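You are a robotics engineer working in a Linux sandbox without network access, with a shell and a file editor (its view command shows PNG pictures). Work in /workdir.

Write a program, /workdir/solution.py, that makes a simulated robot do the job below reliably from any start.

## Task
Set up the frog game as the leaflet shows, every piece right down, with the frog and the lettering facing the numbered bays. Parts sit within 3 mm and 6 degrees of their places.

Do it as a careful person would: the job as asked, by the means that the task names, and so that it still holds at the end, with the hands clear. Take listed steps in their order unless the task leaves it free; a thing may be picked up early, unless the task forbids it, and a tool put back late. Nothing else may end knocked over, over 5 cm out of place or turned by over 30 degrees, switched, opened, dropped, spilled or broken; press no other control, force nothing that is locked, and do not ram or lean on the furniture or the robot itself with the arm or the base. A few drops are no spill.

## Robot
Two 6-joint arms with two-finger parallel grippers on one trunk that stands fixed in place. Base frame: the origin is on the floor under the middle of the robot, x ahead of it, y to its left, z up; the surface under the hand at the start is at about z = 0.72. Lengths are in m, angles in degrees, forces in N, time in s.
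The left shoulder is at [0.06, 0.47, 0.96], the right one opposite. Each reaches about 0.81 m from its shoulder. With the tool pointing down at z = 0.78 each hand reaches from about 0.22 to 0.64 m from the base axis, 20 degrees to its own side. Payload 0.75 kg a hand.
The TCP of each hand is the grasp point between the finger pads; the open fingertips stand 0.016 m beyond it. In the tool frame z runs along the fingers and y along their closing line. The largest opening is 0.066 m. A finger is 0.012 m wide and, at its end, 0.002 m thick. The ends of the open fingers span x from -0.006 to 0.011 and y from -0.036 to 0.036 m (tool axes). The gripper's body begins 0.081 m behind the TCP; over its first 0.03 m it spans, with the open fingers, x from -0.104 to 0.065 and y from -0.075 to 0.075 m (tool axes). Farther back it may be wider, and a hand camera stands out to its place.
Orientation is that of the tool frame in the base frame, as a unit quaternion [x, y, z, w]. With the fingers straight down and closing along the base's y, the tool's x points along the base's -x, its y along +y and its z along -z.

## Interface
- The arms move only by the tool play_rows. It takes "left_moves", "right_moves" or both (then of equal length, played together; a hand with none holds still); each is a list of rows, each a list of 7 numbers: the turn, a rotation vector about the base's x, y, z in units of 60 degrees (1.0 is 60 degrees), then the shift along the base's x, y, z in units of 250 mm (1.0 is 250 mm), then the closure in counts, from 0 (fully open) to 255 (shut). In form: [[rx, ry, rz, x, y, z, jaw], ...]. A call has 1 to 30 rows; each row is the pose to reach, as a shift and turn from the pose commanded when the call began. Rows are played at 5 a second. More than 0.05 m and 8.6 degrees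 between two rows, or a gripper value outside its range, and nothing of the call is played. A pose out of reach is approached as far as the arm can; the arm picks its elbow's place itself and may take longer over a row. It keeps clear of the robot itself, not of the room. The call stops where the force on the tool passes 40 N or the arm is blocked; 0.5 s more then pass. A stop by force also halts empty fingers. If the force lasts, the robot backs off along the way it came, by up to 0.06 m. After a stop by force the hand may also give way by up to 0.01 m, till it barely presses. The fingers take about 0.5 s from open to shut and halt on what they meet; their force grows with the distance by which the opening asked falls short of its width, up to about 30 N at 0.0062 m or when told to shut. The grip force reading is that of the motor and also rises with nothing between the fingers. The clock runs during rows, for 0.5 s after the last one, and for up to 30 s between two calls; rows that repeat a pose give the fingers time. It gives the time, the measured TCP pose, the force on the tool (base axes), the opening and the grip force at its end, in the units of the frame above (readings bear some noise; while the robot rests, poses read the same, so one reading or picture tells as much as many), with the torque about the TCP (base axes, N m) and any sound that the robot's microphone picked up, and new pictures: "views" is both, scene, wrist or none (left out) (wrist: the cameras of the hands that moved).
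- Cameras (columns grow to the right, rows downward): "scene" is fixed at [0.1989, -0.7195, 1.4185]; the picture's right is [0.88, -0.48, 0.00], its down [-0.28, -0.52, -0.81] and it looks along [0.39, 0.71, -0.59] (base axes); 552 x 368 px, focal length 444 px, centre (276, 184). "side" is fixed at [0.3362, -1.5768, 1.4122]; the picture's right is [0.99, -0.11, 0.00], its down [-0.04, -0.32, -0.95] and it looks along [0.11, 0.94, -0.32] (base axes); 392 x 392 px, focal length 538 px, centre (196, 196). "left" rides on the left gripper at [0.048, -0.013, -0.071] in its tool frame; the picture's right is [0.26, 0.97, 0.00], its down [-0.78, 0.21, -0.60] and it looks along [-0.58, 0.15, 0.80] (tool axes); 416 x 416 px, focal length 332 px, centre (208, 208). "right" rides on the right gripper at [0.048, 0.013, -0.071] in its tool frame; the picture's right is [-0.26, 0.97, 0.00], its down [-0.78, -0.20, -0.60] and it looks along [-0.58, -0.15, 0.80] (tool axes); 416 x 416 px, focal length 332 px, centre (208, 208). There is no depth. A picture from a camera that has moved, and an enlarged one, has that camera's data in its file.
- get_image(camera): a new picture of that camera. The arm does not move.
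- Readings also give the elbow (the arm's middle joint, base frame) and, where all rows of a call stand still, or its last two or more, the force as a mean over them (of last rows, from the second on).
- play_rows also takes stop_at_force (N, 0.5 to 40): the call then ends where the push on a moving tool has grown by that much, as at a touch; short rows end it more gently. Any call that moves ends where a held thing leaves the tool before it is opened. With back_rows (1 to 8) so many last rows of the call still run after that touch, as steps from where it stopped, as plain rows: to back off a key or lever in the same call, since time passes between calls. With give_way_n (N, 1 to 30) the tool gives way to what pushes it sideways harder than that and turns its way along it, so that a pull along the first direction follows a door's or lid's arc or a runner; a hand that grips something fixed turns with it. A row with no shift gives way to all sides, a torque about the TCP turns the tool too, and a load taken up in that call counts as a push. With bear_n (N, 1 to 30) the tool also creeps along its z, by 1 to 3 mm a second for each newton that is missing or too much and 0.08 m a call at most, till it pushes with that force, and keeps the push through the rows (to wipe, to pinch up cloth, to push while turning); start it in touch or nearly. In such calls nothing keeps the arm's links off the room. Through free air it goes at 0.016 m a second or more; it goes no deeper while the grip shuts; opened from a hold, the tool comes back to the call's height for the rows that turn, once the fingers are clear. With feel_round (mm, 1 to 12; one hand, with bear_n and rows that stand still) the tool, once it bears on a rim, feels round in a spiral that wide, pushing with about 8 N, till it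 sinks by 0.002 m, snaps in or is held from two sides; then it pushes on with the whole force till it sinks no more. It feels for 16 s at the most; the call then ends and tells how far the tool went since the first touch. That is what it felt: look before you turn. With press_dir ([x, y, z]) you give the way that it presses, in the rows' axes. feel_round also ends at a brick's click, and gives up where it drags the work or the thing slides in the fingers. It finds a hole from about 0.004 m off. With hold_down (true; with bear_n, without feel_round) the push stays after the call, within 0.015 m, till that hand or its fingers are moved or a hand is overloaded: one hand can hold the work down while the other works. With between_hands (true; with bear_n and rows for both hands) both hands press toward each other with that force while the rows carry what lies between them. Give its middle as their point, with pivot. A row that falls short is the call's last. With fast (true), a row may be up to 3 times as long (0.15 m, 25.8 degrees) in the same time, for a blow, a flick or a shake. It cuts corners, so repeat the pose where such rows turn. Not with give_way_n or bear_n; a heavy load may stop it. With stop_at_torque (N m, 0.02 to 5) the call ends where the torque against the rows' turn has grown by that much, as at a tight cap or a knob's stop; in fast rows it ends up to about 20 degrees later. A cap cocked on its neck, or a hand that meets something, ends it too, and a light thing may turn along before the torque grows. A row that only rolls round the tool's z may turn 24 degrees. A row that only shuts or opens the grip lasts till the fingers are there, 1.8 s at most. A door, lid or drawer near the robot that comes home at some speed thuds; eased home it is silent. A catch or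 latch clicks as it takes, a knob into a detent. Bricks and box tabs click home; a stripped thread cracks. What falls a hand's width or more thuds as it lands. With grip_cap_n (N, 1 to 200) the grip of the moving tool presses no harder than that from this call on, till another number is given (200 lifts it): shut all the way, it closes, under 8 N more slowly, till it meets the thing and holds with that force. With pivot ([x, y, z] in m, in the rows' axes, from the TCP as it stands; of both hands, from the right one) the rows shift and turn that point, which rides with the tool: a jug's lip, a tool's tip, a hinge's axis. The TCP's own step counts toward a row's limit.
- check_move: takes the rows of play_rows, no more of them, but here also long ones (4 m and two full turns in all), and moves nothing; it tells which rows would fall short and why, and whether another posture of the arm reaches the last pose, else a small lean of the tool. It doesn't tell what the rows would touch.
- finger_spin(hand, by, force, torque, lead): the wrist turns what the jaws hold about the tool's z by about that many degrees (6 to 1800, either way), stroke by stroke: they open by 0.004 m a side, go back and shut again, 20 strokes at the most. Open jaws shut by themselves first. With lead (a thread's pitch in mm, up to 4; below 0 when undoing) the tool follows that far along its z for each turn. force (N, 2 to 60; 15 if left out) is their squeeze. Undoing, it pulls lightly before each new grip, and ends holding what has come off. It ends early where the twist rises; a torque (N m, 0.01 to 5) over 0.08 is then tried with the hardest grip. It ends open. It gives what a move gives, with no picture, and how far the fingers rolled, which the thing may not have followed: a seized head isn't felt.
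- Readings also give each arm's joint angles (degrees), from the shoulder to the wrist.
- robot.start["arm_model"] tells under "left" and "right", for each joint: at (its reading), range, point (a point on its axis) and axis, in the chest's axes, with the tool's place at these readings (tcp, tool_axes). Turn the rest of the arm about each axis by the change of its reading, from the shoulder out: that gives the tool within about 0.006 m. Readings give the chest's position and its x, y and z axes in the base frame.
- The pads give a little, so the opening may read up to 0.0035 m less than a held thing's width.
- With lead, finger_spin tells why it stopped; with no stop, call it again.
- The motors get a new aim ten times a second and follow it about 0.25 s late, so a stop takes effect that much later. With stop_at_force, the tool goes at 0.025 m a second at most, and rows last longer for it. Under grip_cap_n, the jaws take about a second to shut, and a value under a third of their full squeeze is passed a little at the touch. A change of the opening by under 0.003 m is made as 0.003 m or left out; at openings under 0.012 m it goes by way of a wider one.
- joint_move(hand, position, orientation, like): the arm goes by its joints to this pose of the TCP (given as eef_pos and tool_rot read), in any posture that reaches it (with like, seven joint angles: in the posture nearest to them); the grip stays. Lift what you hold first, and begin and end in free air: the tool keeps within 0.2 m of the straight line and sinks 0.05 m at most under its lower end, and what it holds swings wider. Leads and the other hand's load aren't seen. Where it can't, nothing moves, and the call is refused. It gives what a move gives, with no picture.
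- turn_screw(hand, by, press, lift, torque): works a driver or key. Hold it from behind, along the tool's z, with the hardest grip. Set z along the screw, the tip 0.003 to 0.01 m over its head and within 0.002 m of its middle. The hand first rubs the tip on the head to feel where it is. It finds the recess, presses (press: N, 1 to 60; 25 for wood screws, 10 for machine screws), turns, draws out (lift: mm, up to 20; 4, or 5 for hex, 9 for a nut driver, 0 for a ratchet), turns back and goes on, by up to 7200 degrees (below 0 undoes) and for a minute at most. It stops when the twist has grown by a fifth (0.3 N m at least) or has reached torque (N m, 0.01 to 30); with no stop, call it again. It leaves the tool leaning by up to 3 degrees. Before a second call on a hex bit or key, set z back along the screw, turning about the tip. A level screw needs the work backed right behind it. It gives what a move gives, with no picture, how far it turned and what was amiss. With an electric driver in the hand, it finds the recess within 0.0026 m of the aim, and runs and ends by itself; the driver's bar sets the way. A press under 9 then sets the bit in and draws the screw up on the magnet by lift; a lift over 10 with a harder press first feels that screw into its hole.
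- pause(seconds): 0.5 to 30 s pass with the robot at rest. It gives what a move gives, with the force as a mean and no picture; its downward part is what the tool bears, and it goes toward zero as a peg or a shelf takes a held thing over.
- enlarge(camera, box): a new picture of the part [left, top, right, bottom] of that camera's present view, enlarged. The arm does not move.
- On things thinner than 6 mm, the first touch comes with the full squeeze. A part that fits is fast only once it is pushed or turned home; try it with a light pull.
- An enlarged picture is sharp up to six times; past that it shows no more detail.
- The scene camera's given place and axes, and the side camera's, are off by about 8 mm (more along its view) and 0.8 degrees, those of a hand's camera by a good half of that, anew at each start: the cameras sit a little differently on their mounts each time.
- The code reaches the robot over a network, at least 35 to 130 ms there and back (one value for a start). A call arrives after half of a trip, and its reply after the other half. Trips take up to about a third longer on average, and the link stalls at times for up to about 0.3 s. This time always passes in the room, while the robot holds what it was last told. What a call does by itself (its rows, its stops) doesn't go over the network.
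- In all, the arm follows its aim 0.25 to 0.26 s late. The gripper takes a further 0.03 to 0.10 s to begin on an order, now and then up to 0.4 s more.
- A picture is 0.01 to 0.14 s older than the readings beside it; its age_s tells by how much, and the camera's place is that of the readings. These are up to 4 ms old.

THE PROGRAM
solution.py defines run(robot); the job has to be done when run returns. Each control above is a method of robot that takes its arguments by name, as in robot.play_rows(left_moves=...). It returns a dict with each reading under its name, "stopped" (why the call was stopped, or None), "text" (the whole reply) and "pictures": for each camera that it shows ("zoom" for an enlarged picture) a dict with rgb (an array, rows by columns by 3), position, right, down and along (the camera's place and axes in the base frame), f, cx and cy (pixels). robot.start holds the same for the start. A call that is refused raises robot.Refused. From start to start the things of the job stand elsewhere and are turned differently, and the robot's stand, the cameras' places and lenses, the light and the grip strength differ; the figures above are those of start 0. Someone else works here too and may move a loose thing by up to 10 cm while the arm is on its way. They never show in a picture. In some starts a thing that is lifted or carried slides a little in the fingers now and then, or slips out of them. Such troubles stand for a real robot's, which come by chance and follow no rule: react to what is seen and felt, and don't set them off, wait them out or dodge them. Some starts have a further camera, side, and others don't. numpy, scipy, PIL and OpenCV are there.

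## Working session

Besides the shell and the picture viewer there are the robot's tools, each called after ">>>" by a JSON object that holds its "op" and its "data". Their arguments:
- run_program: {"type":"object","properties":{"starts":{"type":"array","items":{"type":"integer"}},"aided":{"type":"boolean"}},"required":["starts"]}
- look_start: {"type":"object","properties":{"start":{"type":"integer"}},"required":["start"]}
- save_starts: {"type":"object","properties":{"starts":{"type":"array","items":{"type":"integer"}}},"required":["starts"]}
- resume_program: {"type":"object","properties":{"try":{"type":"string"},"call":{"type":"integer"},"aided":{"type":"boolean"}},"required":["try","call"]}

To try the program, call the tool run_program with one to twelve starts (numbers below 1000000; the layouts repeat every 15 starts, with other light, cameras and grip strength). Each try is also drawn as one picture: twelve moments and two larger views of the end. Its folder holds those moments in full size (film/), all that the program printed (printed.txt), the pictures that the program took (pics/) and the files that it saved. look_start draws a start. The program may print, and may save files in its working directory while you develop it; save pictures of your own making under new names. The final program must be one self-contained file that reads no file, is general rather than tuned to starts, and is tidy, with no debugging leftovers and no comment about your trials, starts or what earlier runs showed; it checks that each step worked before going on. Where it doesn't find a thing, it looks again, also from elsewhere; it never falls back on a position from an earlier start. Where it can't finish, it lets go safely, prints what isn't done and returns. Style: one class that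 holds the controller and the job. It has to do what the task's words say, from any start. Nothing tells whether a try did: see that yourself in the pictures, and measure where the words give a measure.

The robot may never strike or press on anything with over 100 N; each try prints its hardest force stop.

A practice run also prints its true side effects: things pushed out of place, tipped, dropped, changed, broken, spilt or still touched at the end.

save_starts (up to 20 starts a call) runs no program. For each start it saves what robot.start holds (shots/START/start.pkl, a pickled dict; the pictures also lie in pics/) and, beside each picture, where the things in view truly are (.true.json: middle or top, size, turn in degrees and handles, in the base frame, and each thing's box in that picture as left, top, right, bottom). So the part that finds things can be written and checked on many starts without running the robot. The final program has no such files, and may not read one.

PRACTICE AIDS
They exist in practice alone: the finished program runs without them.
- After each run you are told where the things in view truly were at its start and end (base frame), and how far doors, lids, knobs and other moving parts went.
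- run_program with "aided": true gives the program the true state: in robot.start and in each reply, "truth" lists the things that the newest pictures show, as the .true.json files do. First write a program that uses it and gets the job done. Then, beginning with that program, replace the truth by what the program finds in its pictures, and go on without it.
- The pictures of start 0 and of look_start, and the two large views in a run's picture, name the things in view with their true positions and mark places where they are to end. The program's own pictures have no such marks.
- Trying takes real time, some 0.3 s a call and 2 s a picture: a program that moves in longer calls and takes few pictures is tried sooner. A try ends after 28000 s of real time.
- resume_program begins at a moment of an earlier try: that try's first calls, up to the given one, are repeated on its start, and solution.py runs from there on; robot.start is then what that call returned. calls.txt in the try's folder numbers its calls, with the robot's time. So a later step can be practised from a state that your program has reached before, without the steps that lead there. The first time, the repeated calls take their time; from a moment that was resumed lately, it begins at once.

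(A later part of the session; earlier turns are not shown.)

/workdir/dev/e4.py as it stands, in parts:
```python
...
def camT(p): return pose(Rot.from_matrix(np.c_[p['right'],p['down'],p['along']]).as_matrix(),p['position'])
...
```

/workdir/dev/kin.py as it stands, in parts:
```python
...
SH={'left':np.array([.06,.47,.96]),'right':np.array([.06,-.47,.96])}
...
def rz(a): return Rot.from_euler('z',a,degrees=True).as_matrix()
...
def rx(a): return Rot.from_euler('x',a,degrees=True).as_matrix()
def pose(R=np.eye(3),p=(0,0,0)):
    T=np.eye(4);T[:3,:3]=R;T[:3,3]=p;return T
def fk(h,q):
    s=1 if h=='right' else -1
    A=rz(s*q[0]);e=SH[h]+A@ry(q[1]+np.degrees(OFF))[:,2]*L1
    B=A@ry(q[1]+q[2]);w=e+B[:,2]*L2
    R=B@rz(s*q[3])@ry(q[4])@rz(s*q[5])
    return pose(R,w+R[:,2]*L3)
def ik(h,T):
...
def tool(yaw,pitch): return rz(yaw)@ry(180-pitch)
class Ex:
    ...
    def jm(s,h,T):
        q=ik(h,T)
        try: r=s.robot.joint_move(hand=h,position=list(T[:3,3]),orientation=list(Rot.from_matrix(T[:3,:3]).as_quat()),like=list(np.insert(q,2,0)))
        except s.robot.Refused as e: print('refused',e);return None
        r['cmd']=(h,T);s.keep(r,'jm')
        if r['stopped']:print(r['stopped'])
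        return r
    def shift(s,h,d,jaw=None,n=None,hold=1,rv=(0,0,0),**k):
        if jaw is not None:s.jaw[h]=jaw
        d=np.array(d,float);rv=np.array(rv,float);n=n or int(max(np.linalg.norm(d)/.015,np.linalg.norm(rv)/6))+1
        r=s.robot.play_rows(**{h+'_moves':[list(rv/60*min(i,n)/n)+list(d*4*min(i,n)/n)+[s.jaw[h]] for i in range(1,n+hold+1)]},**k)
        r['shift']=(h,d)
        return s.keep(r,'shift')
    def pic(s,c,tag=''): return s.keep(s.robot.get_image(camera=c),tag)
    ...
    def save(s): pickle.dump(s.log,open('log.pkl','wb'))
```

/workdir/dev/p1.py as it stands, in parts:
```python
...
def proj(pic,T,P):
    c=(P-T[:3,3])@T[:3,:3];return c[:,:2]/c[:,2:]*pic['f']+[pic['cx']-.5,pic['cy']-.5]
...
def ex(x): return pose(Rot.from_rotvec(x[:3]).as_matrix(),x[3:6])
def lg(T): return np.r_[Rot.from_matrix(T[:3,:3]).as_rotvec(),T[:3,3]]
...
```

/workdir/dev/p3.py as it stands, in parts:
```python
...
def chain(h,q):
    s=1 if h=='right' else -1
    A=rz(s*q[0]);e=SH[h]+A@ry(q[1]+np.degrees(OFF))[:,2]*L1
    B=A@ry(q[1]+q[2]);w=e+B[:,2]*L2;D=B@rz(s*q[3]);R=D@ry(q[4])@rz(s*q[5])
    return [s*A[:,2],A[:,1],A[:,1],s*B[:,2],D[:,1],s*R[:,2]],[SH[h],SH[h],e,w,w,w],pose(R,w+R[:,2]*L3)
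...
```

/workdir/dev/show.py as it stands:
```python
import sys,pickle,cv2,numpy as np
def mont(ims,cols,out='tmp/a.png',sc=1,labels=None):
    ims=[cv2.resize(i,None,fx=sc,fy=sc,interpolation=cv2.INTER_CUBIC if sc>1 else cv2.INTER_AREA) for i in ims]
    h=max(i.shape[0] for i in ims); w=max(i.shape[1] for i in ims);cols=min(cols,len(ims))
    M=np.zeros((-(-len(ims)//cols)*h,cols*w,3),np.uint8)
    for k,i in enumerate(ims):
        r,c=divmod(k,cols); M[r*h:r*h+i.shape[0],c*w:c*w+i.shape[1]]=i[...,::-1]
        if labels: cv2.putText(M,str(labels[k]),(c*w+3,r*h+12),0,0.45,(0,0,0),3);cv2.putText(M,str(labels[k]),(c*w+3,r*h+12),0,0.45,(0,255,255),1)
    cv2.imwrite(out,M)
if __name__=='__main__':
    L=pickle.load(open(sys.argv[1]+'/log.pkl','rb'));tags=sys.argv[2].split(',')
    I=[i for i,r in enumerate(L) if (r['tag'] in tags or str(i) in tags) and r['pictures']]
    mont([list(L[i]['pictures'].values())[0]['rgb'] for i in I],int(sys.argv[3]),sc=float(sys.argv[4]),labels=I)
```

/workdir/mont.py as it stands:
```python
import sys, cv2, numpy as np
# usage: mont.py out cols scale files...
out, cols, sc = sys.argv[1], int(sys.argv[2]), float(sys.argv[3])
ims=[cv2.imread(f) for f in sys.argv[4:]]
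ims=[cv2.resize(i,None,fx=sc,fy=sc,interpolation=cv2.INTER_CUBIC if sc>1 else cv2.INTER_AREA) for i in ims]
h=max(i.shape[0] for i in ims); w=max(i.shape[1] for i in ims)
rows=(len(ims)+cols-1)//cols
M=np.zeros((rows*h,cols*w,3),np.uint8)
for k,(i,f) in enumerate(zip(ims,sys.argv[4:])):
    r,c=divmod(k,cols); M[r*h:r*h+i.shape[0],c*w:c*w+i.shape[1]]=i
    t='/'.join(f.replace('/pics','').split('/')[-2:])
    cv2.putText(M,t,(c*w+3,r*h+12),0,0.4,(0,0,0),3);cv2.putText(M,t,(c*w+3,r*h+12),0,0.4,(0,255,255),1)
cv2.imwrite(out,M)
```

View /workdir/tmp/a.png

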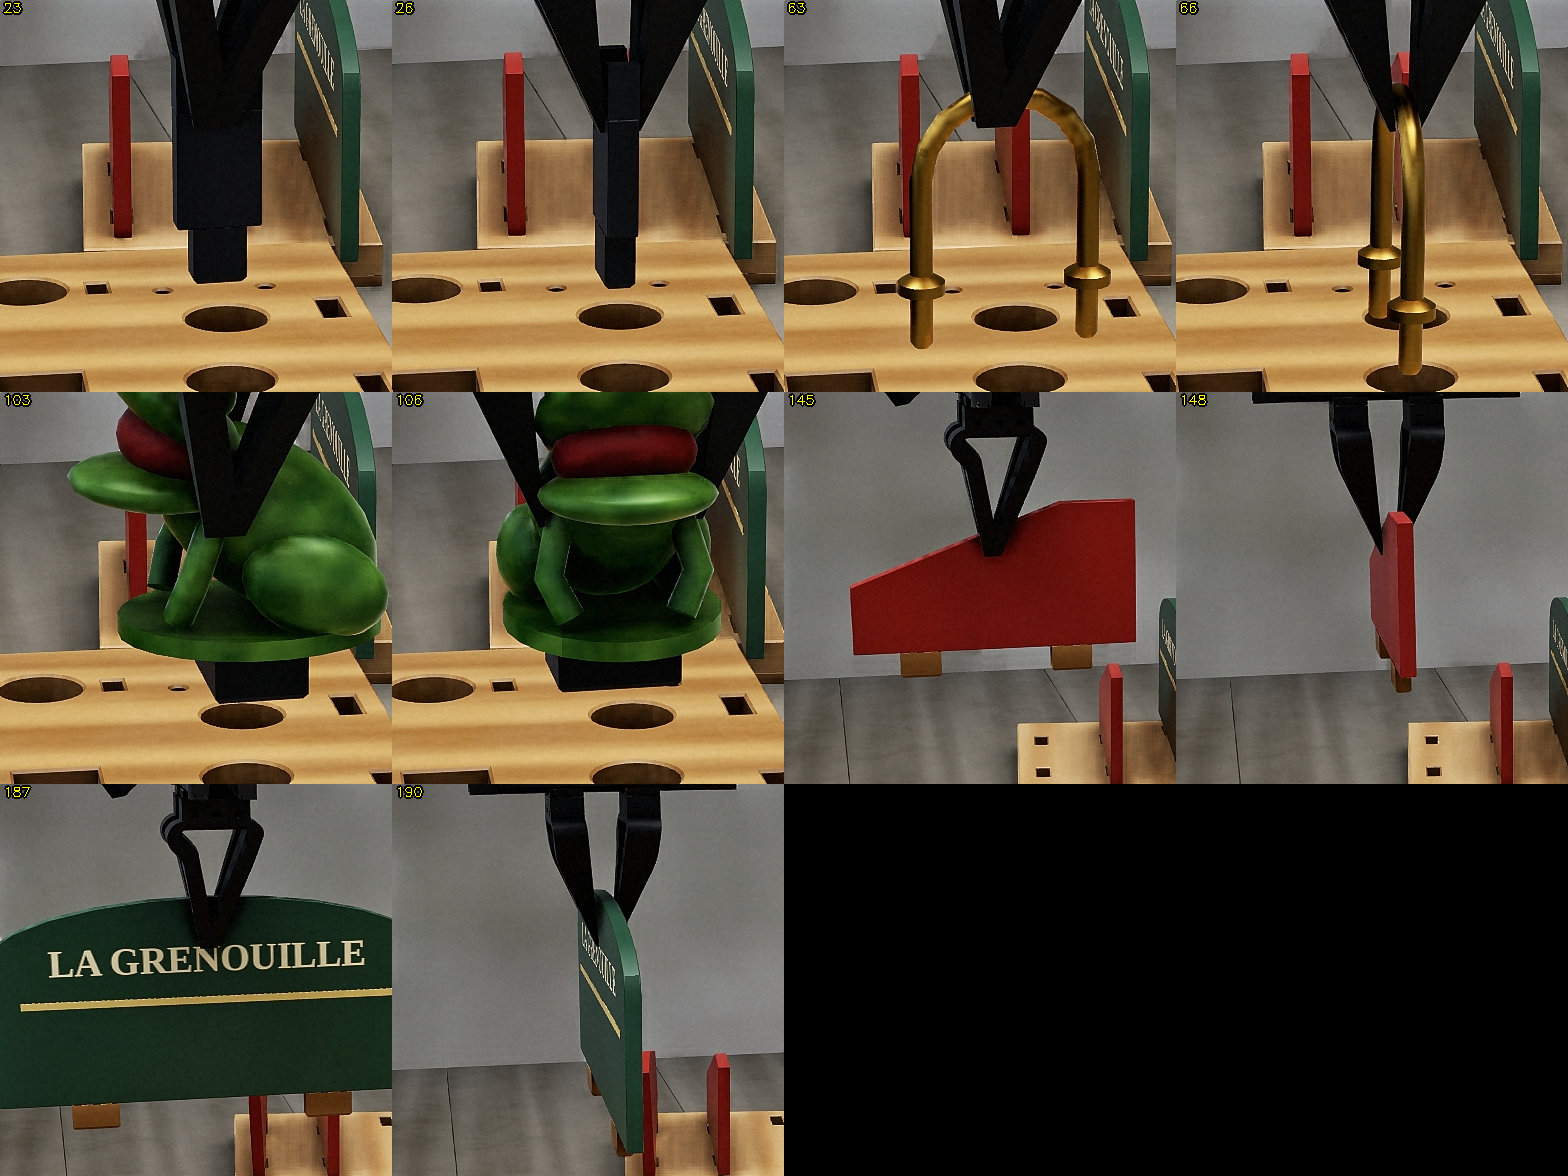

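```bash
cd /workdir
cat > dev/e5.py <<'E'
OFFS={4:{'left':[-.2,.38,-.78,-.74,1.84,1.22],'right':[-.47,-.07,.3,.89,.17,-1.17]},1:{'left':[-1.68,-.21,-.05,4.2,.71,.74],'right':[-1.66,-.85,.54,5.54,-1.28,-.35]}}
BIAS=np.array([0,-1.15,-.45,0,0,0]);BAND=np.array([.13,.62,.38,.22,.2,.22])
def run(robot):
    x=Ex(robot)
    try: go(x,robot)
    finally: x.save()
def go(x,robot):
    tr=robot.start['truth'];get=lambda n,i=0:[t for t in tr if n in t['name']][i]
    off=OFFS[1];cmd={};dr={}
    park={h:fk(h,[-60,-30,105,0,90,0]) for h in SH}
    for h in SH: x.jm(h,park[h])
    Q=lambda h:np.delete(x.r[h+'_joint angles'],2)
    def to(h,T):
        q=ik(h,T)-off[h]+BIAS;dr[h]=np.sign(q-BIAS-Q(h));cmd[h]=q;x.jm(h,fk(h,q))
    def raw(h,q,**k):
        A,B=fk(h,cmd[h]),fk(h,q);cmd[h]=q
        r=x.shift(h,B[:3,3]-A[:3,3],rv=Rot.from_matrix(B[:3,:3]@A[:3,:3].T).as_rotvec(degrees=True),**k);r['q']=(h,q)
        if r['stopped']:print('STOP',r['stopped'])
        return r
    def step(h,e,**k):
        e=np.where(abs(e)>.07,e,0);d=np.where(e!=0,np.sign(e),dr[h]);q=cmd[h]+e+(d-dr[h])*BAND*.9;dr[h]=d;return raw(h,q,**k)
    def servo(h,T): step(h,ik(h,T)-off[h]-Q(h),hold=3)
    up=lambda z:pose(p=[0,0,z])
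    rng=np.random.default_rng(0)
    for h in SH:
        for k,q in enumerate(([20,0,130,0,50,0],[20,25,90,30,60,40],[20,42,58,-40,60,-60],[20,52,40,10,45,100])):
            q=np.array(q,float);q[0]=-10;q[1]-=3;to(h,fk(h,q))
            for i in range(24):
                if i%4==0:d=rng.choice([-1,1],6) if i==0 else -d
                step(h,d*rng.uniform(.15,.6,6),hold=4)['tag']='id%d'%k
        x.jm(h,park[h])
    if get('case')['yaw']!=80:return
    t=get('case');C=pose(rz(t['yaw']),t['centre'][:2]+[.782]);h='right'
    T=pose(tool(30,0),(C@[-.072,.045,0,1])[:3])
    to(h,up(.15)@T);step(h,np.zeros(6),jaw=215,hold=3);to(h,up(.05)@T);servo(h,up(.03)@T);servo(h,up(.025)@T);servo(h,T)
    for d in(.02,.04,.06,.08,.1,.12,.115):
        servo(h,pose(p=[-d,0,0])@T);x.pic('scene','drag');print([(a['centre'],a['yaw'],a['tilt']) for a in x.log[-1]['truth'] if 'case' in a['name']],x.r[h+'_ft_force'],(fk(h,Q(h)+off[h])-T)[:3,3].round(4))
    servo(h,pose(p=[-d,0,.05])@T);x.jm(h,park[h])
    t=get('side',1);h='left';T=pose(tool(t['yaw'],0),t['centre'][:2]+[.765+.016])
    if ik(h,T) is None:T=T@pose(rz(180))
    to(h,pose(T[:3,:3],[.5,.3,.95]));step(h,np.zeros(6),jaw=150,hold=3);to(h,up(.075)@T);servo(h,up(.07)@T);servo(h,up(.035)@T);servo(h,T);step(h,np.zeros(6),jaw=255,hold=4)
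    for d in(.02,.04,.06,.08,.1): servo(h,pose(p=rz(t['yaw'])@[0,-d,0])@T)
    T=pose(p=rz(t['yaw'])@[0,-d,0])@T
    step(h,np.zeros(6),jaw=150,hold=3);servo(h,up(.05)@T);servo(h,up(.1)@T);x.jm(h,park[h])
E
cat dev/kin.py dev/e5.py > solution.py
```

```text
(no output)
```

>>> {"op": "run_program", "data": {"starts": [1,7], "aided": true}}

```text
start 1: the program ran to its end; ended at 396 s after 242 calls; force stops 6, the hardest at 69 N; side effects: none; picture: runs/008_start1/film.png
truly, at the start (base frame, m): frog game case middle [0.47, -0.042, 0.751], turned 80.0 degrees; back board middle [0.716, 0.306, 0.795], turned -79.0 degrees; side board middle [0.662, 0.295, 0.778], turned -79.0 degrees; side board middle [0.608, 0.284, 0.778], turned -79.0 degrees; brass hoop middle [0.514, -0.284, 0.763], turned -100.0 degrees; mill post middle [0.597, -0.274, 0.758], turned -100.0 degrees; brass hoop middle [0.498, -0.373, 0.763], turned -100.0 degrees; mill post middle [0.589, -0.323, 0.758], turned -100.0 degrees; mill wheel middle [0.702, -0.284, 0.735], turned 16.0 degrees; iron frog middle [0.405, -0.281, 0.765], turned -14.0 degrees; fittings block middle [0.551, -0.337, 0.731], turned -100.0 degrees
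truly, at the end (base frame, m): frog game case middle [0.383, -0.068, 0.751], turned 72.0 degrees; back board middle [0.617, 0.284, 0.795], turned -80.0 degrees; side board middle [0.563, 0.275, 0.778], turned -80.0 degrees; side board middle [0.508, 0.266, 0.778], turned -80.0 degrees; brass hoop middle [0.514, -0.284, 0.763], turned -100.0 degrees; mill post middle [0.597, -0.274, 0.758], turned -100.0 degrees; brass hoop middle [0.498, -0.373, 0.763], turned -100.0 degrees; mill post middle [0.589, -0.323, 0.758], turned -100.0 degrees; mill wheel middle [0.702, -0.284, 0.735], turned 16.0 degrees; iron frog middle [0.405, -0.281, 0.765], turned -14.0 degrees
stopped (left hand): the force on the tool passed its limit at 40 N (the readings are from after the stop); the commanded pose is now the measured one
stopped (left hand): the force on the tool passed its limit at 54 N (the readings are from after the stop); the commanded pose is now the measured one
stopped (left hand): the force on the tool passed its limit at 40 N (the readings are from after the stop); the commanded pose is now the measured one
stopped (left hand): the force on the tool passed its limit at 69 N (the readings are from after the stop); the commanded pose is now the measured one
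STOP stopped in row 2 (left hand): the force on the tool passed its limit at 40 N (the readings are from after the stop); the commanded pose is now the measured one
[([0.465, -0.045, 0.751], 80.0, 0)] [19.8, 15.7, 1.6] [-0.0041 -0.0019  0.0063]
[([0.45, -0.053, 0.751], 79.0, 0)] [21.5, 9.7, 9.2] [-0.0225 -0.0093  0.009 ]
[([0.434, -0.055, 0.751], 77.0, 0)] [22.2, 1.2, 16.4] [-0.0398 -0.0105  0.0089]
STOP stopped in row 4 (right hand): the arm was blocked (hand on something outside); the commanded pose is now the measured one
[([0.419, -0.055, 0.751], 76.0, 0)] [-6.1, -6.1, 1.1] [-0.0563 -0.008   0.0093]
[([0.41, -0.06, 0.751], 75.0, 0)] [18.9, 10.7, 4.8] [-0.068  -0.0137  0.0122]
[([0.384, -0.067, 0.751], 72.0, 0)] [22.9, 4.7, 14.3] [-0.097  -0.0177  0.0122]
STOP stopped in row 4 (right hand): the force on the tool passed its limit at 41 N (the readings are from after the stop); the commanded pose is now the measured one
[([0.384, -0.067, 0.751], 72.0, 0)] [6.1, 7.7, -0.2] [-0.0959 -0.0159  0.0123]

start 7: the program ran to its end; ended at 342 s after 204 calls; force stops 0; side effects: none; picture: runs/008_start7/film.png
truly, at the start (base frame, m): frog game case middle [0.547, 0.036, 0.751], turned -95.0 degrees; back board middle [0.53, 0.361, 0.795], turned -93.0 degrees; side board middle [0.476, 0.364, 0.778], turned -93.0 degrees; side board middle [0.421, 0.367, 0.778], turned -93.0 degrees; brass hoop middle [0.45, -0.202, 0.763], turned -98.0 degrees; mill post middle [0.533, -0.188, 0.758], turned -98.0 degrees; brass hoop middle [0.438, -0.291, 0.763], turned -98.0 degrees; mill post middle [0.526, -0.237, 0.758], turned -98.0 degrees; mill wheel middle [0.672, -0.223, 0.735], turned 69.0 degrees; iron frog middle [0.284, 0.004, 0.765],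 turned 97.0 degrees; fittings block middle [0.489, -0.252, 0.731], turned -98.0 degrees; board rack middle [0.476, 0.364, 0.731], turned -93.0 degrees
truly, at the end (base frame, m): frog game case middle [0.547, 0.036, 0.751], turned -95.0 degrees; back board middle [0.53, 0.361, 0.795], turned -93.0 degrees; side board middle [0.476, 0.364, 0.778], turned -93.0 degrees; side board middle [0.421, 0.367, 0.778], turned -93.0 degrees; brass hoop middle [0.45, -0.202, 0.763], turned -98.0 degrees; mill post middle [0.533, -0.188, 0.758], turned -98.0 degrees; brass hoop middle [0.438, -0.291, 0.763], turned -98.0 degrees; mill post middle [0.526, -0.237, 0.758], turned -98.0 degrees; mill wheel middle [0.672, -0.223, 0.735], turned 69.0 degrees; iron frog middle [0.284, 0.004, 0.765], turned 97.0 degrees
```

```bash
cd /workdir; cat > dev/p8.py <<'E'
from p3 import *
for s in(1,7):
  L=pickle.load(open(f'runs/008_start{s}/log.pkl','rb'))
  for h in SH:
    for k in range(4):
        R=[r for r in L if r['tag']=='id%d'%k and r['q'][0]==h]
        C=np.array([r['q'][1] for r in R]);Q=np.array([np.delete(r[h+'_joint angles'],2) for r in R])
        D=np.diff(Q,axis=0);E=(C-Q)[1:]
        ax,pt,T=chain(h,Q[0]);ms=[((SH[h]+pt[2])/2,.8,2),((pt[2]+pt[3])/2,.7,3),(pt[3]+T[:3,2]*.09,.7,5)]
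        tq=[sum(np.cross(p-pt[j],[0,0,-9.8*mm])@ax[j] for p,mm,k in ms if j<k) for j in range(5)]
        print(s,h[0],np.round(tq[1:],1),' | '.join('%.2f %.2f(%.2f)'%(E[D[:,j]>.05,j].mean(),E[D[:,j]<-.05,j].mean(),E[D[:,j]<-.05,j].std()) for j in range(6)))
E
python3 dev/p8.py
```

```text
1 l [1.4 3.2 0.  0.2] 45.39 46.46(0.42) | 25.60 27.79(0.78) | 21.67 22.47(0.49) | -4.42 -4.05(0.35) | -38.00 -37.20(0.24) | 0.64 1.56(0.66)
1 l [ 1.5  3.2 -0.   0.1] 44.56 44.95(0.33) | 50.21 52.49(1.33) | -17.89 -15.34(1.26) | 24.10 26.05(0.78) | -29.78 -29.14(0.87) | 38.27 38.34(0.70)
1 l [ 1.6  3.1 -0.1  0.2] 44.74 44.21(0.84) | 65.83 64.49(0.65) | -44.07 -41.88(0.65) | -47.37 -46.75(0.39) | -32.92 -30.84(0.74) | -62.48 -61.48(0.90)
1 l [ 1.9  3.1 -0.1  0.2] 35.90 37.91(0.81) | 68.88 71.17(1.07) | -57.93 -53.34(1.82) | -1.67 0.98(1.10) | -49.68 -45.94(1.62) | 88.02 89.36(0.57)
1 r [3.2 2.5 0.  0. ] 0.11 -0.12(0.14) | -0.18 -1.12(0.09) | -0.05 -0.80(0.15) | 0.17 -0.15(0.21) | 0.12 -0.14(0.17) | 0.09 -0.10(0.27)
1 r [ 5.9  3.  -0.2  0. ] 0.08 -0.14(0.06) | -0.31 -1.65(0.45) | -0.13 -0.77(0.13) | 0.30 -0.01(0.14) | 0.06 -0.16(0.16) | 0.13 -0.13(0.19)
1 r [7.5 3.3 0.4 0.1] 0.16 -0.17(0.07) | -0.32 -2.03(0.49) | -0.55 -0.72(0.16) | 0.09 -0.34(0.18) | 0.17 -0.22(0.22) | -0.05 0.08(0.10)
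1 r [ 8.2  3.5 -0.   0.4] 0.17 -0.14(0.06) | -0.78 -2.21(0.62) | -0.23 -0.19(0.15) | 0.05 -0.09(0.09) | -0.20 -0.35(0.41) | 0.01 -0.10(0.16)
7 l [3.3 2.5 0.  0. ] 0.08 -0.06(0.11) | -0.20 -1.17(0.11) | -0.04 -0.74(0.26) | 0.06 0.01(0.14) | 0.14 -0.13(0.13) | 0.19 -0.08(0.29)
7 l [ 5.9  3.  -0.2  0.1] 0.00 -0.03(0.13) | -0.24 -1.79(0.15) | -0.24 -0.74(0.16) | 0.27 0.10(0.07) | 0.16 -0.27(0.18) | 0.03 -0.11(0.17)
7 l [7.5 3.3 0.4 0.2] 0.10 -0.04(0.05) | -0.39 -1.72(0.66) | -0.27 -0.81(0.21) | -0.16 -0.38(0.22) | 0.01 -0.09(0.21) | 0.33 0.07(0.11)
7 l [ 8.2  3.5 -0.   0.5] 0.13 -0.03(0.09) | -1.04 -2.19(0.61) | -0.41 -0.23(0.42) | -0.00 -0.11(0.20) | -0.12 -0.19(0.24) | -0.00 -0.02(0.19)
7 r [3.2 2.5 0.  0. ] 0.10 -0.12(0.12) | -0.12 -1.09(0.14) | -0.03 -0.82(0.14) | 0.21 -0.09(0.18) | 0.14 -0.07(0.18) | 0.14 -0.14(0.17)
7 r [ 5.9  3.  -0.2  0.1] 0.12 -0.11(0.08) | -0.32 -1.83(0.13) | -0.24 -0.77(0.21) | 0.25 -0.02(0.14) | 0.03 -0.02(0.14) | 0.16 -0.04(0.21)
7 r [7.5 3.3 0.4 0.1] 0.16 -0.07(0.10) | -0.31 -2.05(0.06) | -0.53 -1.10(0.26) | -0.06 -0.17(0.18) | 0.13 -0.08(0.11) | 0.03 -0.06(0.17)
7 r [ 8.2  3.5 -0.   0.4] 0.15 -0.11(0.06) | -0.75 -2.33(0.39) | -0.17 -0.43(0.46) | -0.02 -0.14(0.18) | -0.36 0.00(0.34) | 0.03 -0.01(0.15)
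```

```bash
cd /workdir
python3 - <<'E'
import pickle
L=pickle.load(open('runs/008_start1/log.pkl','rb'))
for i,r in enumerate(L[:110]):
    if r['stopped'] or i<4: print(i,r['time'],r['left_eef_pos'],r['left_joint angles'],r['left_ft_force'],r['stopped'])
E
ls runs/008_start1/film; python3 mont.py tmp/a.png 2 1 runs/008_start1/film/01*.png shots/1/pics/000_side.png
```

```text
0 0.0 [0.3493, 0.0372, 0.9573] [56.2, 35.9, 0.0, 56.2, 0.1, 88.9, 55.9] [-0.9, 0.4, -0.7] None
1 3.0 [0.1935, 0.6719, 1.1315] [-56.9, -29.7, 0.0, 105.2, 0.5, 90.4, -5.5] [9.2, -6.0, 4.9] None
2 5.5 [0.1931, 0.6719, 1.1314] [-57.0, -29.8, 0.0, 105.3, 0.5, 90.4, -5.3] [8.8, -7.6, 4.5] None
3 6.7 [0.2058, 0.6726, 1.1241] [-54.3, -29.8, 0.0, 107.0, 0.1, 87.0, -1.3] [-1.5, -5.0, -7.0] stopped (left hand): the force on the tool passed its limit at 40 N (the readings are from after the stop); the commanded pose is now the measured one
28 46.9 [0.2207, 0.6675, 1.1334] [-52.4, -28.3, 0.0, 104.1, 1.9, 88.8, 2.3] [1.6, 0.1, 4.7] stopped (left hand): the force on the tool passed its limit at 54 N (the readings are from after the stop); the commanded pose is now the measured one
53 87.9 [0.2269, 0.6692, 1.1401] [-52.7, -27.3, 0.0, 102.2, 3.5, 89.3, -1.4] [5.2, 2.0, 4.5] stopped (left hand): the force on the tool passed its limit at 40 N (the readings are from after the stop); the commanded pose is now the measured one
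78 129.2 [0.2684, 0.6621, 1.1529] [-45.9, -24.6, 0.0, 98.5, 4.7, 86.9, 14.4] [-2.2, -5.9, 0.0] stopped (left hand): the force on the tool passed its limit at 69 N (the readings are from after the stop); the commanded pose is now the measured one
81 133.7 [0.2704, 0.6584, 1.1848] [-48.1, -23.0, 0.0, 91.1, 9.0, 92.7, 10.8] [1.8, 1.6, 6.5] stopped in row 2 (left hand): the force on the tool passed its limit at 40 N (the readings are from after the stop); the commanded pose is now the measured one
00_0s.png
01_25s.png
02_55s.png
03_82s.png
04_105s.png
05_133s.png
06_176s.png
07_219s.png
08_274s.png
09_339s.png
10_359s.png
11_396s.png
```

View /workdir/tmp/a.png

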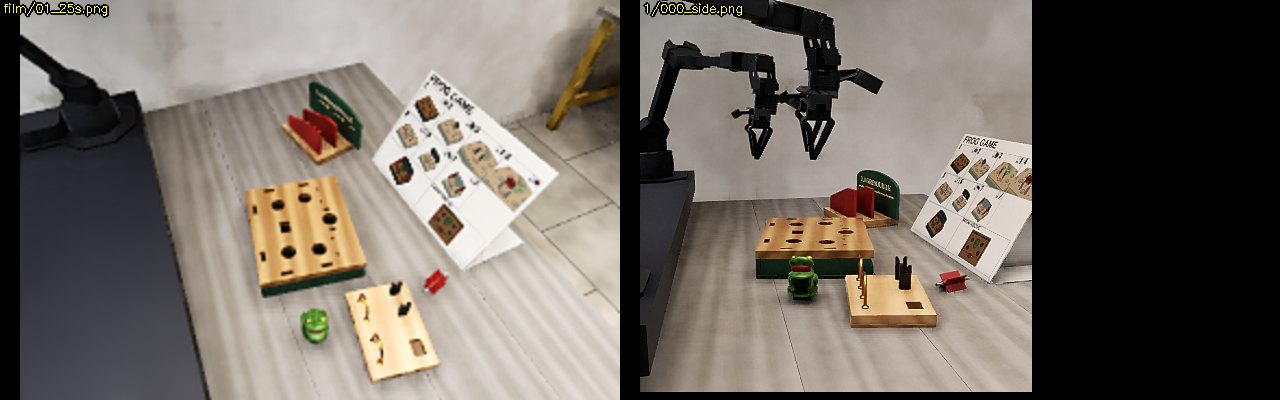

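```bash
cd /workdir; cat > dev/cal.py <<'E'
from p3 import *
def corr(h,q,c,x):
    ax,pt,T=chain(h,q);tw=np.zeros(6)
    for j in range(6): tw+=x[12+j]/57.3*np.r_[ax[j],np.cross(ax[j],c[:3,3]-pt[j])]
    w=np.r_[x[18:20],0]/57.3;tw+=np.r_[w,np.cross(w,c[:3,3]-SH[h])+x[20:23]/1000]
    return pose(Rot.from_rotvec(tw[:3]).as_matrix()@c[:3,:3],c[:3,3]+tw[3:])@ex(x[:6]/U)
out=[]
for s in(4,1):
    O=pickle.load(open(f'tmp/tr{s}.pkl','rb'));X={}
    for h in SH:
        V=[o for o in O if o['h']==h and o['tag']=='view']
        def res(x):
            K=pose(p=[0,0,.2])
            return np.ravel([lg(np.linalg.inv(corr(h,np.delete(o['r'][h+'_joint angles'],2),camT(o['pic']),x)@K)@o['C']@ex(x[6:12]/U)@o['T']@K)*U*[3,3,3,1,1,1] for o in V])
        sd=np.r_[1,1,1,5,5,5,.01,.01,.3,.3,.3,.3,[5]*6,1,1,3,3,3]
        X[h]=least_squares(lambda x:np.r_[res(x),x*.5/sd],np.zeros(23)).x;print(s,h,res(X[h]).std(),X[h])
    L=pickle.load(open(f'runs/006_start{s}/log.pkl','rb'))
    for i,r in enumerate(L):
        if 'left_eef_pos' in r:last=r
        if r['tag'] in('frog','hoop','post','wheel','block_full','rack_full'):
            h='left' if 'rack' in r['tag'] else 'right';p=list(r['pictures'].values())[0]
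            t=[t for t in L[0]['truth']+L[-1]['truth']+r['truth'] if {'frog':'iron','block_full':'block','rack_full':'side'}.get(r['tag'],r['tag']) in t['name']][0]
            out.append(dict(s=s,i=i,tag=r['tag'],pic=p,T=np.linalg.inv(pose(rz(t['yaw']),t['centre'][:2]+[.72]))@corr(h,np.delete(last[h+'_joint angles'],2),camT(p),X[h])))
pickle.dump(out,open('tmp/views.pkl','wb'))
E
python3 dev/cal.py
cat > dev/fitfrog.py <<'E'
from p3 import *
from show import mont
V=[v for v in pickle.load(open('tmp/views.pkl','rb')) if v['tag']=='frog']
k=np.arange(400)+.5;z=1-2*k/400;S=np.c_[np.sqrt(1-z*z)*np.cos(k*2.39996),np.sqrt(1-z*z)*np.sin(k*2.39996),z]
a=np.arange(48)*2*np.pi/48
# x,y,z, rx,ry,rz, pitch
E=dict(body=[0,4,31,22,31,21,-40],upper=[0,-22,62,23,21,8,-30],lower=[0,-25,39,23,21,6.5,0],haunch=[20,15,17,8,18,12,0],eye=[13,-16,69,6,6,6,0],mouth=[0,-19,50,18,14,7,-15])
x0=np.r_[np.ravel(list(E.values())),28,34,0,4].astype(float)
def shapes(x):
    out=[]
    for n,e in zip(E,x[:42].reshape(6,7)):
        for s in([1,-1] if E[n][0] else [0]): out.append((S*(e[3:6] if n!='eye' else e[3]))@rx(e[6]).T+e[:3]*[s,1,1])
    out.append(np.vstack([np.c_[x[42]*np.cos(a),x[43]*np.sin(a)+x[44],a*0+z] for z in(0,x[45])]))
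    return [o/1000 for o in out]
def sd(v,sh,T):
    D=[]
    for o in sh:
        h=cv2.convexHull(proj(v['pic'],T,o).astype('f4'),returnPoints=False)[:,0];u=proj(v['pic'],T,o[h]);t=np.roll(u,-1,0)-u;n=np.c_[t[:,1],-t[:,0]];n/=np.linalg.norm(n,axis=1)[:,None]+1e-12
        D.append((v['b']@n.T-(u*n).sum(1)).max(1))
    return np.min(D,0)*np.linalg.norm(T[:3,3]-[0,0,.03])/v['pic']['f']*1000
for v in V:
    v['T']=pose(p=[0,-.006,-.015])@v['T'];im=cv2.GaussianBlur(v['pic']['rgb'].astype('f4'),(0,0),.8);R,G_,B=im.transpose(2,0,1)
    m=((G_>R*1.1+2)&(G_>B*1.3+2))|((R>2.5*G_)&(R>25));m=cv2.morphologyEx(m.astype('u1'),cv2.MORPH_OPEN,np.ones((3,3)))
    c=max(cv2.findContours(m,cv2.RETR_EXTERNAL,cv2.CHAIN_APPROX_NONE)[0],key=cv2.contourArea)[:,0].astype(float)
    t=np.roll(c,-3,0)-np.roll(c,3,0);n=np.c_[-t[:,1],t[:,0]];n/=np.linalg.norm(n,axis=1)[:,None]+1e-9
    s=np.arange(-4,4.1,.25);q=c[:,None]+n[:,None]*s[None,:,None];pr=map_coordinates(B+R-.8*G_,[q[...,1],q[...,0]],order=3);d=pr[:,4:]-pr[:,:-4];i=d.argmax(1)
    ok=(d.max(1)>12)&(i>0)&(i<d.shape[1]-1);v['b']=(c+n*s[i+2][:,None])[ok][::3];v['d']=np.zeros(6)
x=x0.copy();K=pose(p=[0,0,.035]);Ki=np.linalg.inv(K)
Tv=lambda v,d:K@ex(d/U)@Ki@v['T']
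for it,fs in enumerate((2,1,.6,.4,.3,.3)):
    sh=shapes(x)
    mean={s:np.mean([v['d'] for v in V if v['s']==s],0)*[0,0,1,1,0,0] for s in(1,4)}
    for v in V: v['d']=least_squares(lambda d:np.r_[np.arcsinh(sd(v,sh,Tv(v,d))/fs)*.3,(d-mean[v['s']])/[.15,.15,.2,.6,.6,.6]],v['d'],diff_step=None).x
    r=least_squares(lambda x:np.r_[np.concatenate([sd(v,sh_,Tv(v,v['d'])) for sh_ in [shapes(x)] for v in V]),(x-x0)*.03],x,loss='cauchy',f_scale=fs,max_nfev=5);x=r.x
    print(np.median(abs(r.fun)).round(3),np.vstack(shapes(x)).min(0)*1000,np.vstack(shapes(x)).max(0)*1000,[np.mean([v['d'] for v in V if v['s']==s],0) for s in(1,4)])
print(x[:42].reshape(6,7),x[42:])
A=[];b=[]
for v in V:
    R,G_,B=v['pic']['rgb'].astype('f4').transpose(2,0,1);n,l,st,c=cv2.connectedComponentsWithStats(((R>140)&(G_>.7*R)&(R>G_)&(B<.55*R)).astype('u1'));T=Tv(v,v['d'])
    for s in(1,-1):
        u=proj(v['pic'],T,np.array([[s*.015,-.02,.071]]))[0];j=np.linalg.norm(c-u,axis=1).argmin()
        if np.linalg.norm(c[j]-u)<10 and T[:3,3]@[s*.5,-.7,.5]>.13:
            d=T[:3,:3]@np.r_[(c[j]+.5-[v['pic']['cx'],v['pic']['cy']])/v['pic']['f'],1];d/=np.linalg.norm(d);M=np.eye(3)-np.outer(d,d);A.append(M*[s,1,1]);b.append(M@T[:3,3]);print(round(np.sqrt(st[j,4]/np.pi)*np.linalg.norm(T[:3,3]-[0,0,.07])/v['pic']['f']*1000,1),end=' ')
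print(np.linalg.lstsq(np.vstack(A),np.hstack(b),rcond=None)[0]*1000)
ims=[]
for v in V[17::4]:
    im=v['pic']['rgb'].copy()
    for o in shapes(x):cv2.polylines(im,[(cv2.convexHull(proj(v['pic'],Tv(v,v['d']),o).astype('f4'))*8).astype(int)],1,(255,0,255),1,cv2.LINE_AA,3)
    ims.append(im[70:360,70:360])
mont(ims,6)
E
time python3 dev/fitfrog.py
```

```text
4 left 0.2307346852474755 [-0.06 -0.35 -0.26  0.56 -1.48  2.83  0.    0.    0.35  0.06 -0.01 -0.    0.28 -0.63 -0.22 -0.96  1.68  1.1   0.33  0.63  5.8  -1.14  0.42]
4 right 0.37772972247288206 [ 0.19  0.29 -0.06 -1.61 -3.09 -5.09 -0.    0.    0.07 -0.01  0.   -0.01 -0.55 -0.02  0.25  0.98  0.14 -1.1  -0.13 -0.12 -0.79  0.3   0.96]
1 left 0.21731747680840752 [-0.26  0.03 -0.2   0.8   1.09 -0.56 -0.   -0.    0.25 -0.02  0.01 -0.   -1.46 -0.34 -0.05  4.12  0.69  0.68  0.04  0.21  1.83  1.84  0.47]
1 right 0.3152327290572568 [ 0.1  -0.03  0.1  -1.01 -2.24 -3.87 -0.    0.    0.01  0.05 -0.04 -0.   -1.69 -0.53 -0.12  5.28 -1.21 -0.74  0.16  0.42 -5.07 -4.24  0.42]
1.226 [-27.78 -46.66   0.  ] [27.78 32.78 72.53] [array([ 0.01,  0.  , -0.  , -0.15,  0.03,  0.19]), array([ 0.01,  0.  , -0.  , -0.19,  0.3 ,  0.28])]
0.679 [-27.91 -46.96   0.  ] [27.91 32.97 73.38] [array([-0.01,  0.01,  0.  , -0.33, -0.17, -0.31]), array([-0.01,  0.  , -0.01, -0.68,  0.27, -0.07])]
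0.444 [-27.93 -47.14   0.  ] [27.93 32.84 73.38] [array([ 0.01,  0.01,  0.02, -0.48, -0.41, -0.14]), array([ 0.  ,  0.  , -0.02, -1.09,  0.29,  0.09])]
0.267 [-27.94 -47.15   0.  ] [27.94 32.81 74.63] [array([ 0.01,  0.01,  0.05, -0.53, -0.42, -0.05]), array([ 0.02, -0.  , -0.04, -1.27,  0.39,  0.33])]
0.204 [-27.97 -47.12   0.  ] [27.97 32.75 74.78] [array([-0.  ,  0.02,  0.1 , -0.55, -0.46, -0.11]), array([-0.  , -0.  , -0.06, -1.32,  0.46,  0.35])]
0.193 [-27.97 -47.11   0.  ] [27.97 32.74 74.79] [array([ 0.  ,  0.02,  0.15, -0.57, -0.45, -0.08]), array([-0.  , -0.  , -0.08, -1.32,  0.49,  0.35])]
[[  0.     2.53  27.56  21.22  33.08  20.57 -38.37]
 [ -0.   -20.27  58.56  21.94  22.84   7.69 -41.73]
 [ -0.   -25.3   39.18  22.05  21.98   5.67  -4.04]
 [ 19.5   11.67  15.59   8.31  19.08  12.5  -20.  ]
 [ 11.85 -11.89  64.62   4.96   6.     6.    -0.32]
 [ -0.    -5.54  53.28  23.16   1.29   1.04 -18.16]] [27.97 34.07 -1.33  4.19]
2.9 3.4 2.9 2.3 3.2 3.3 2.7 1.4 2.0 2.7 2.6 2.2 3.1 1.7 2.7 3.2 3.2 81.5 2.5 3.3 3.2 3.0 2.2 3.0 2.9 2.5 3.3 1.7 [ 15.64 -16.26  68.2 ]
real	0m37.470s
user	0m37.996s
sys	0m0.139s
```

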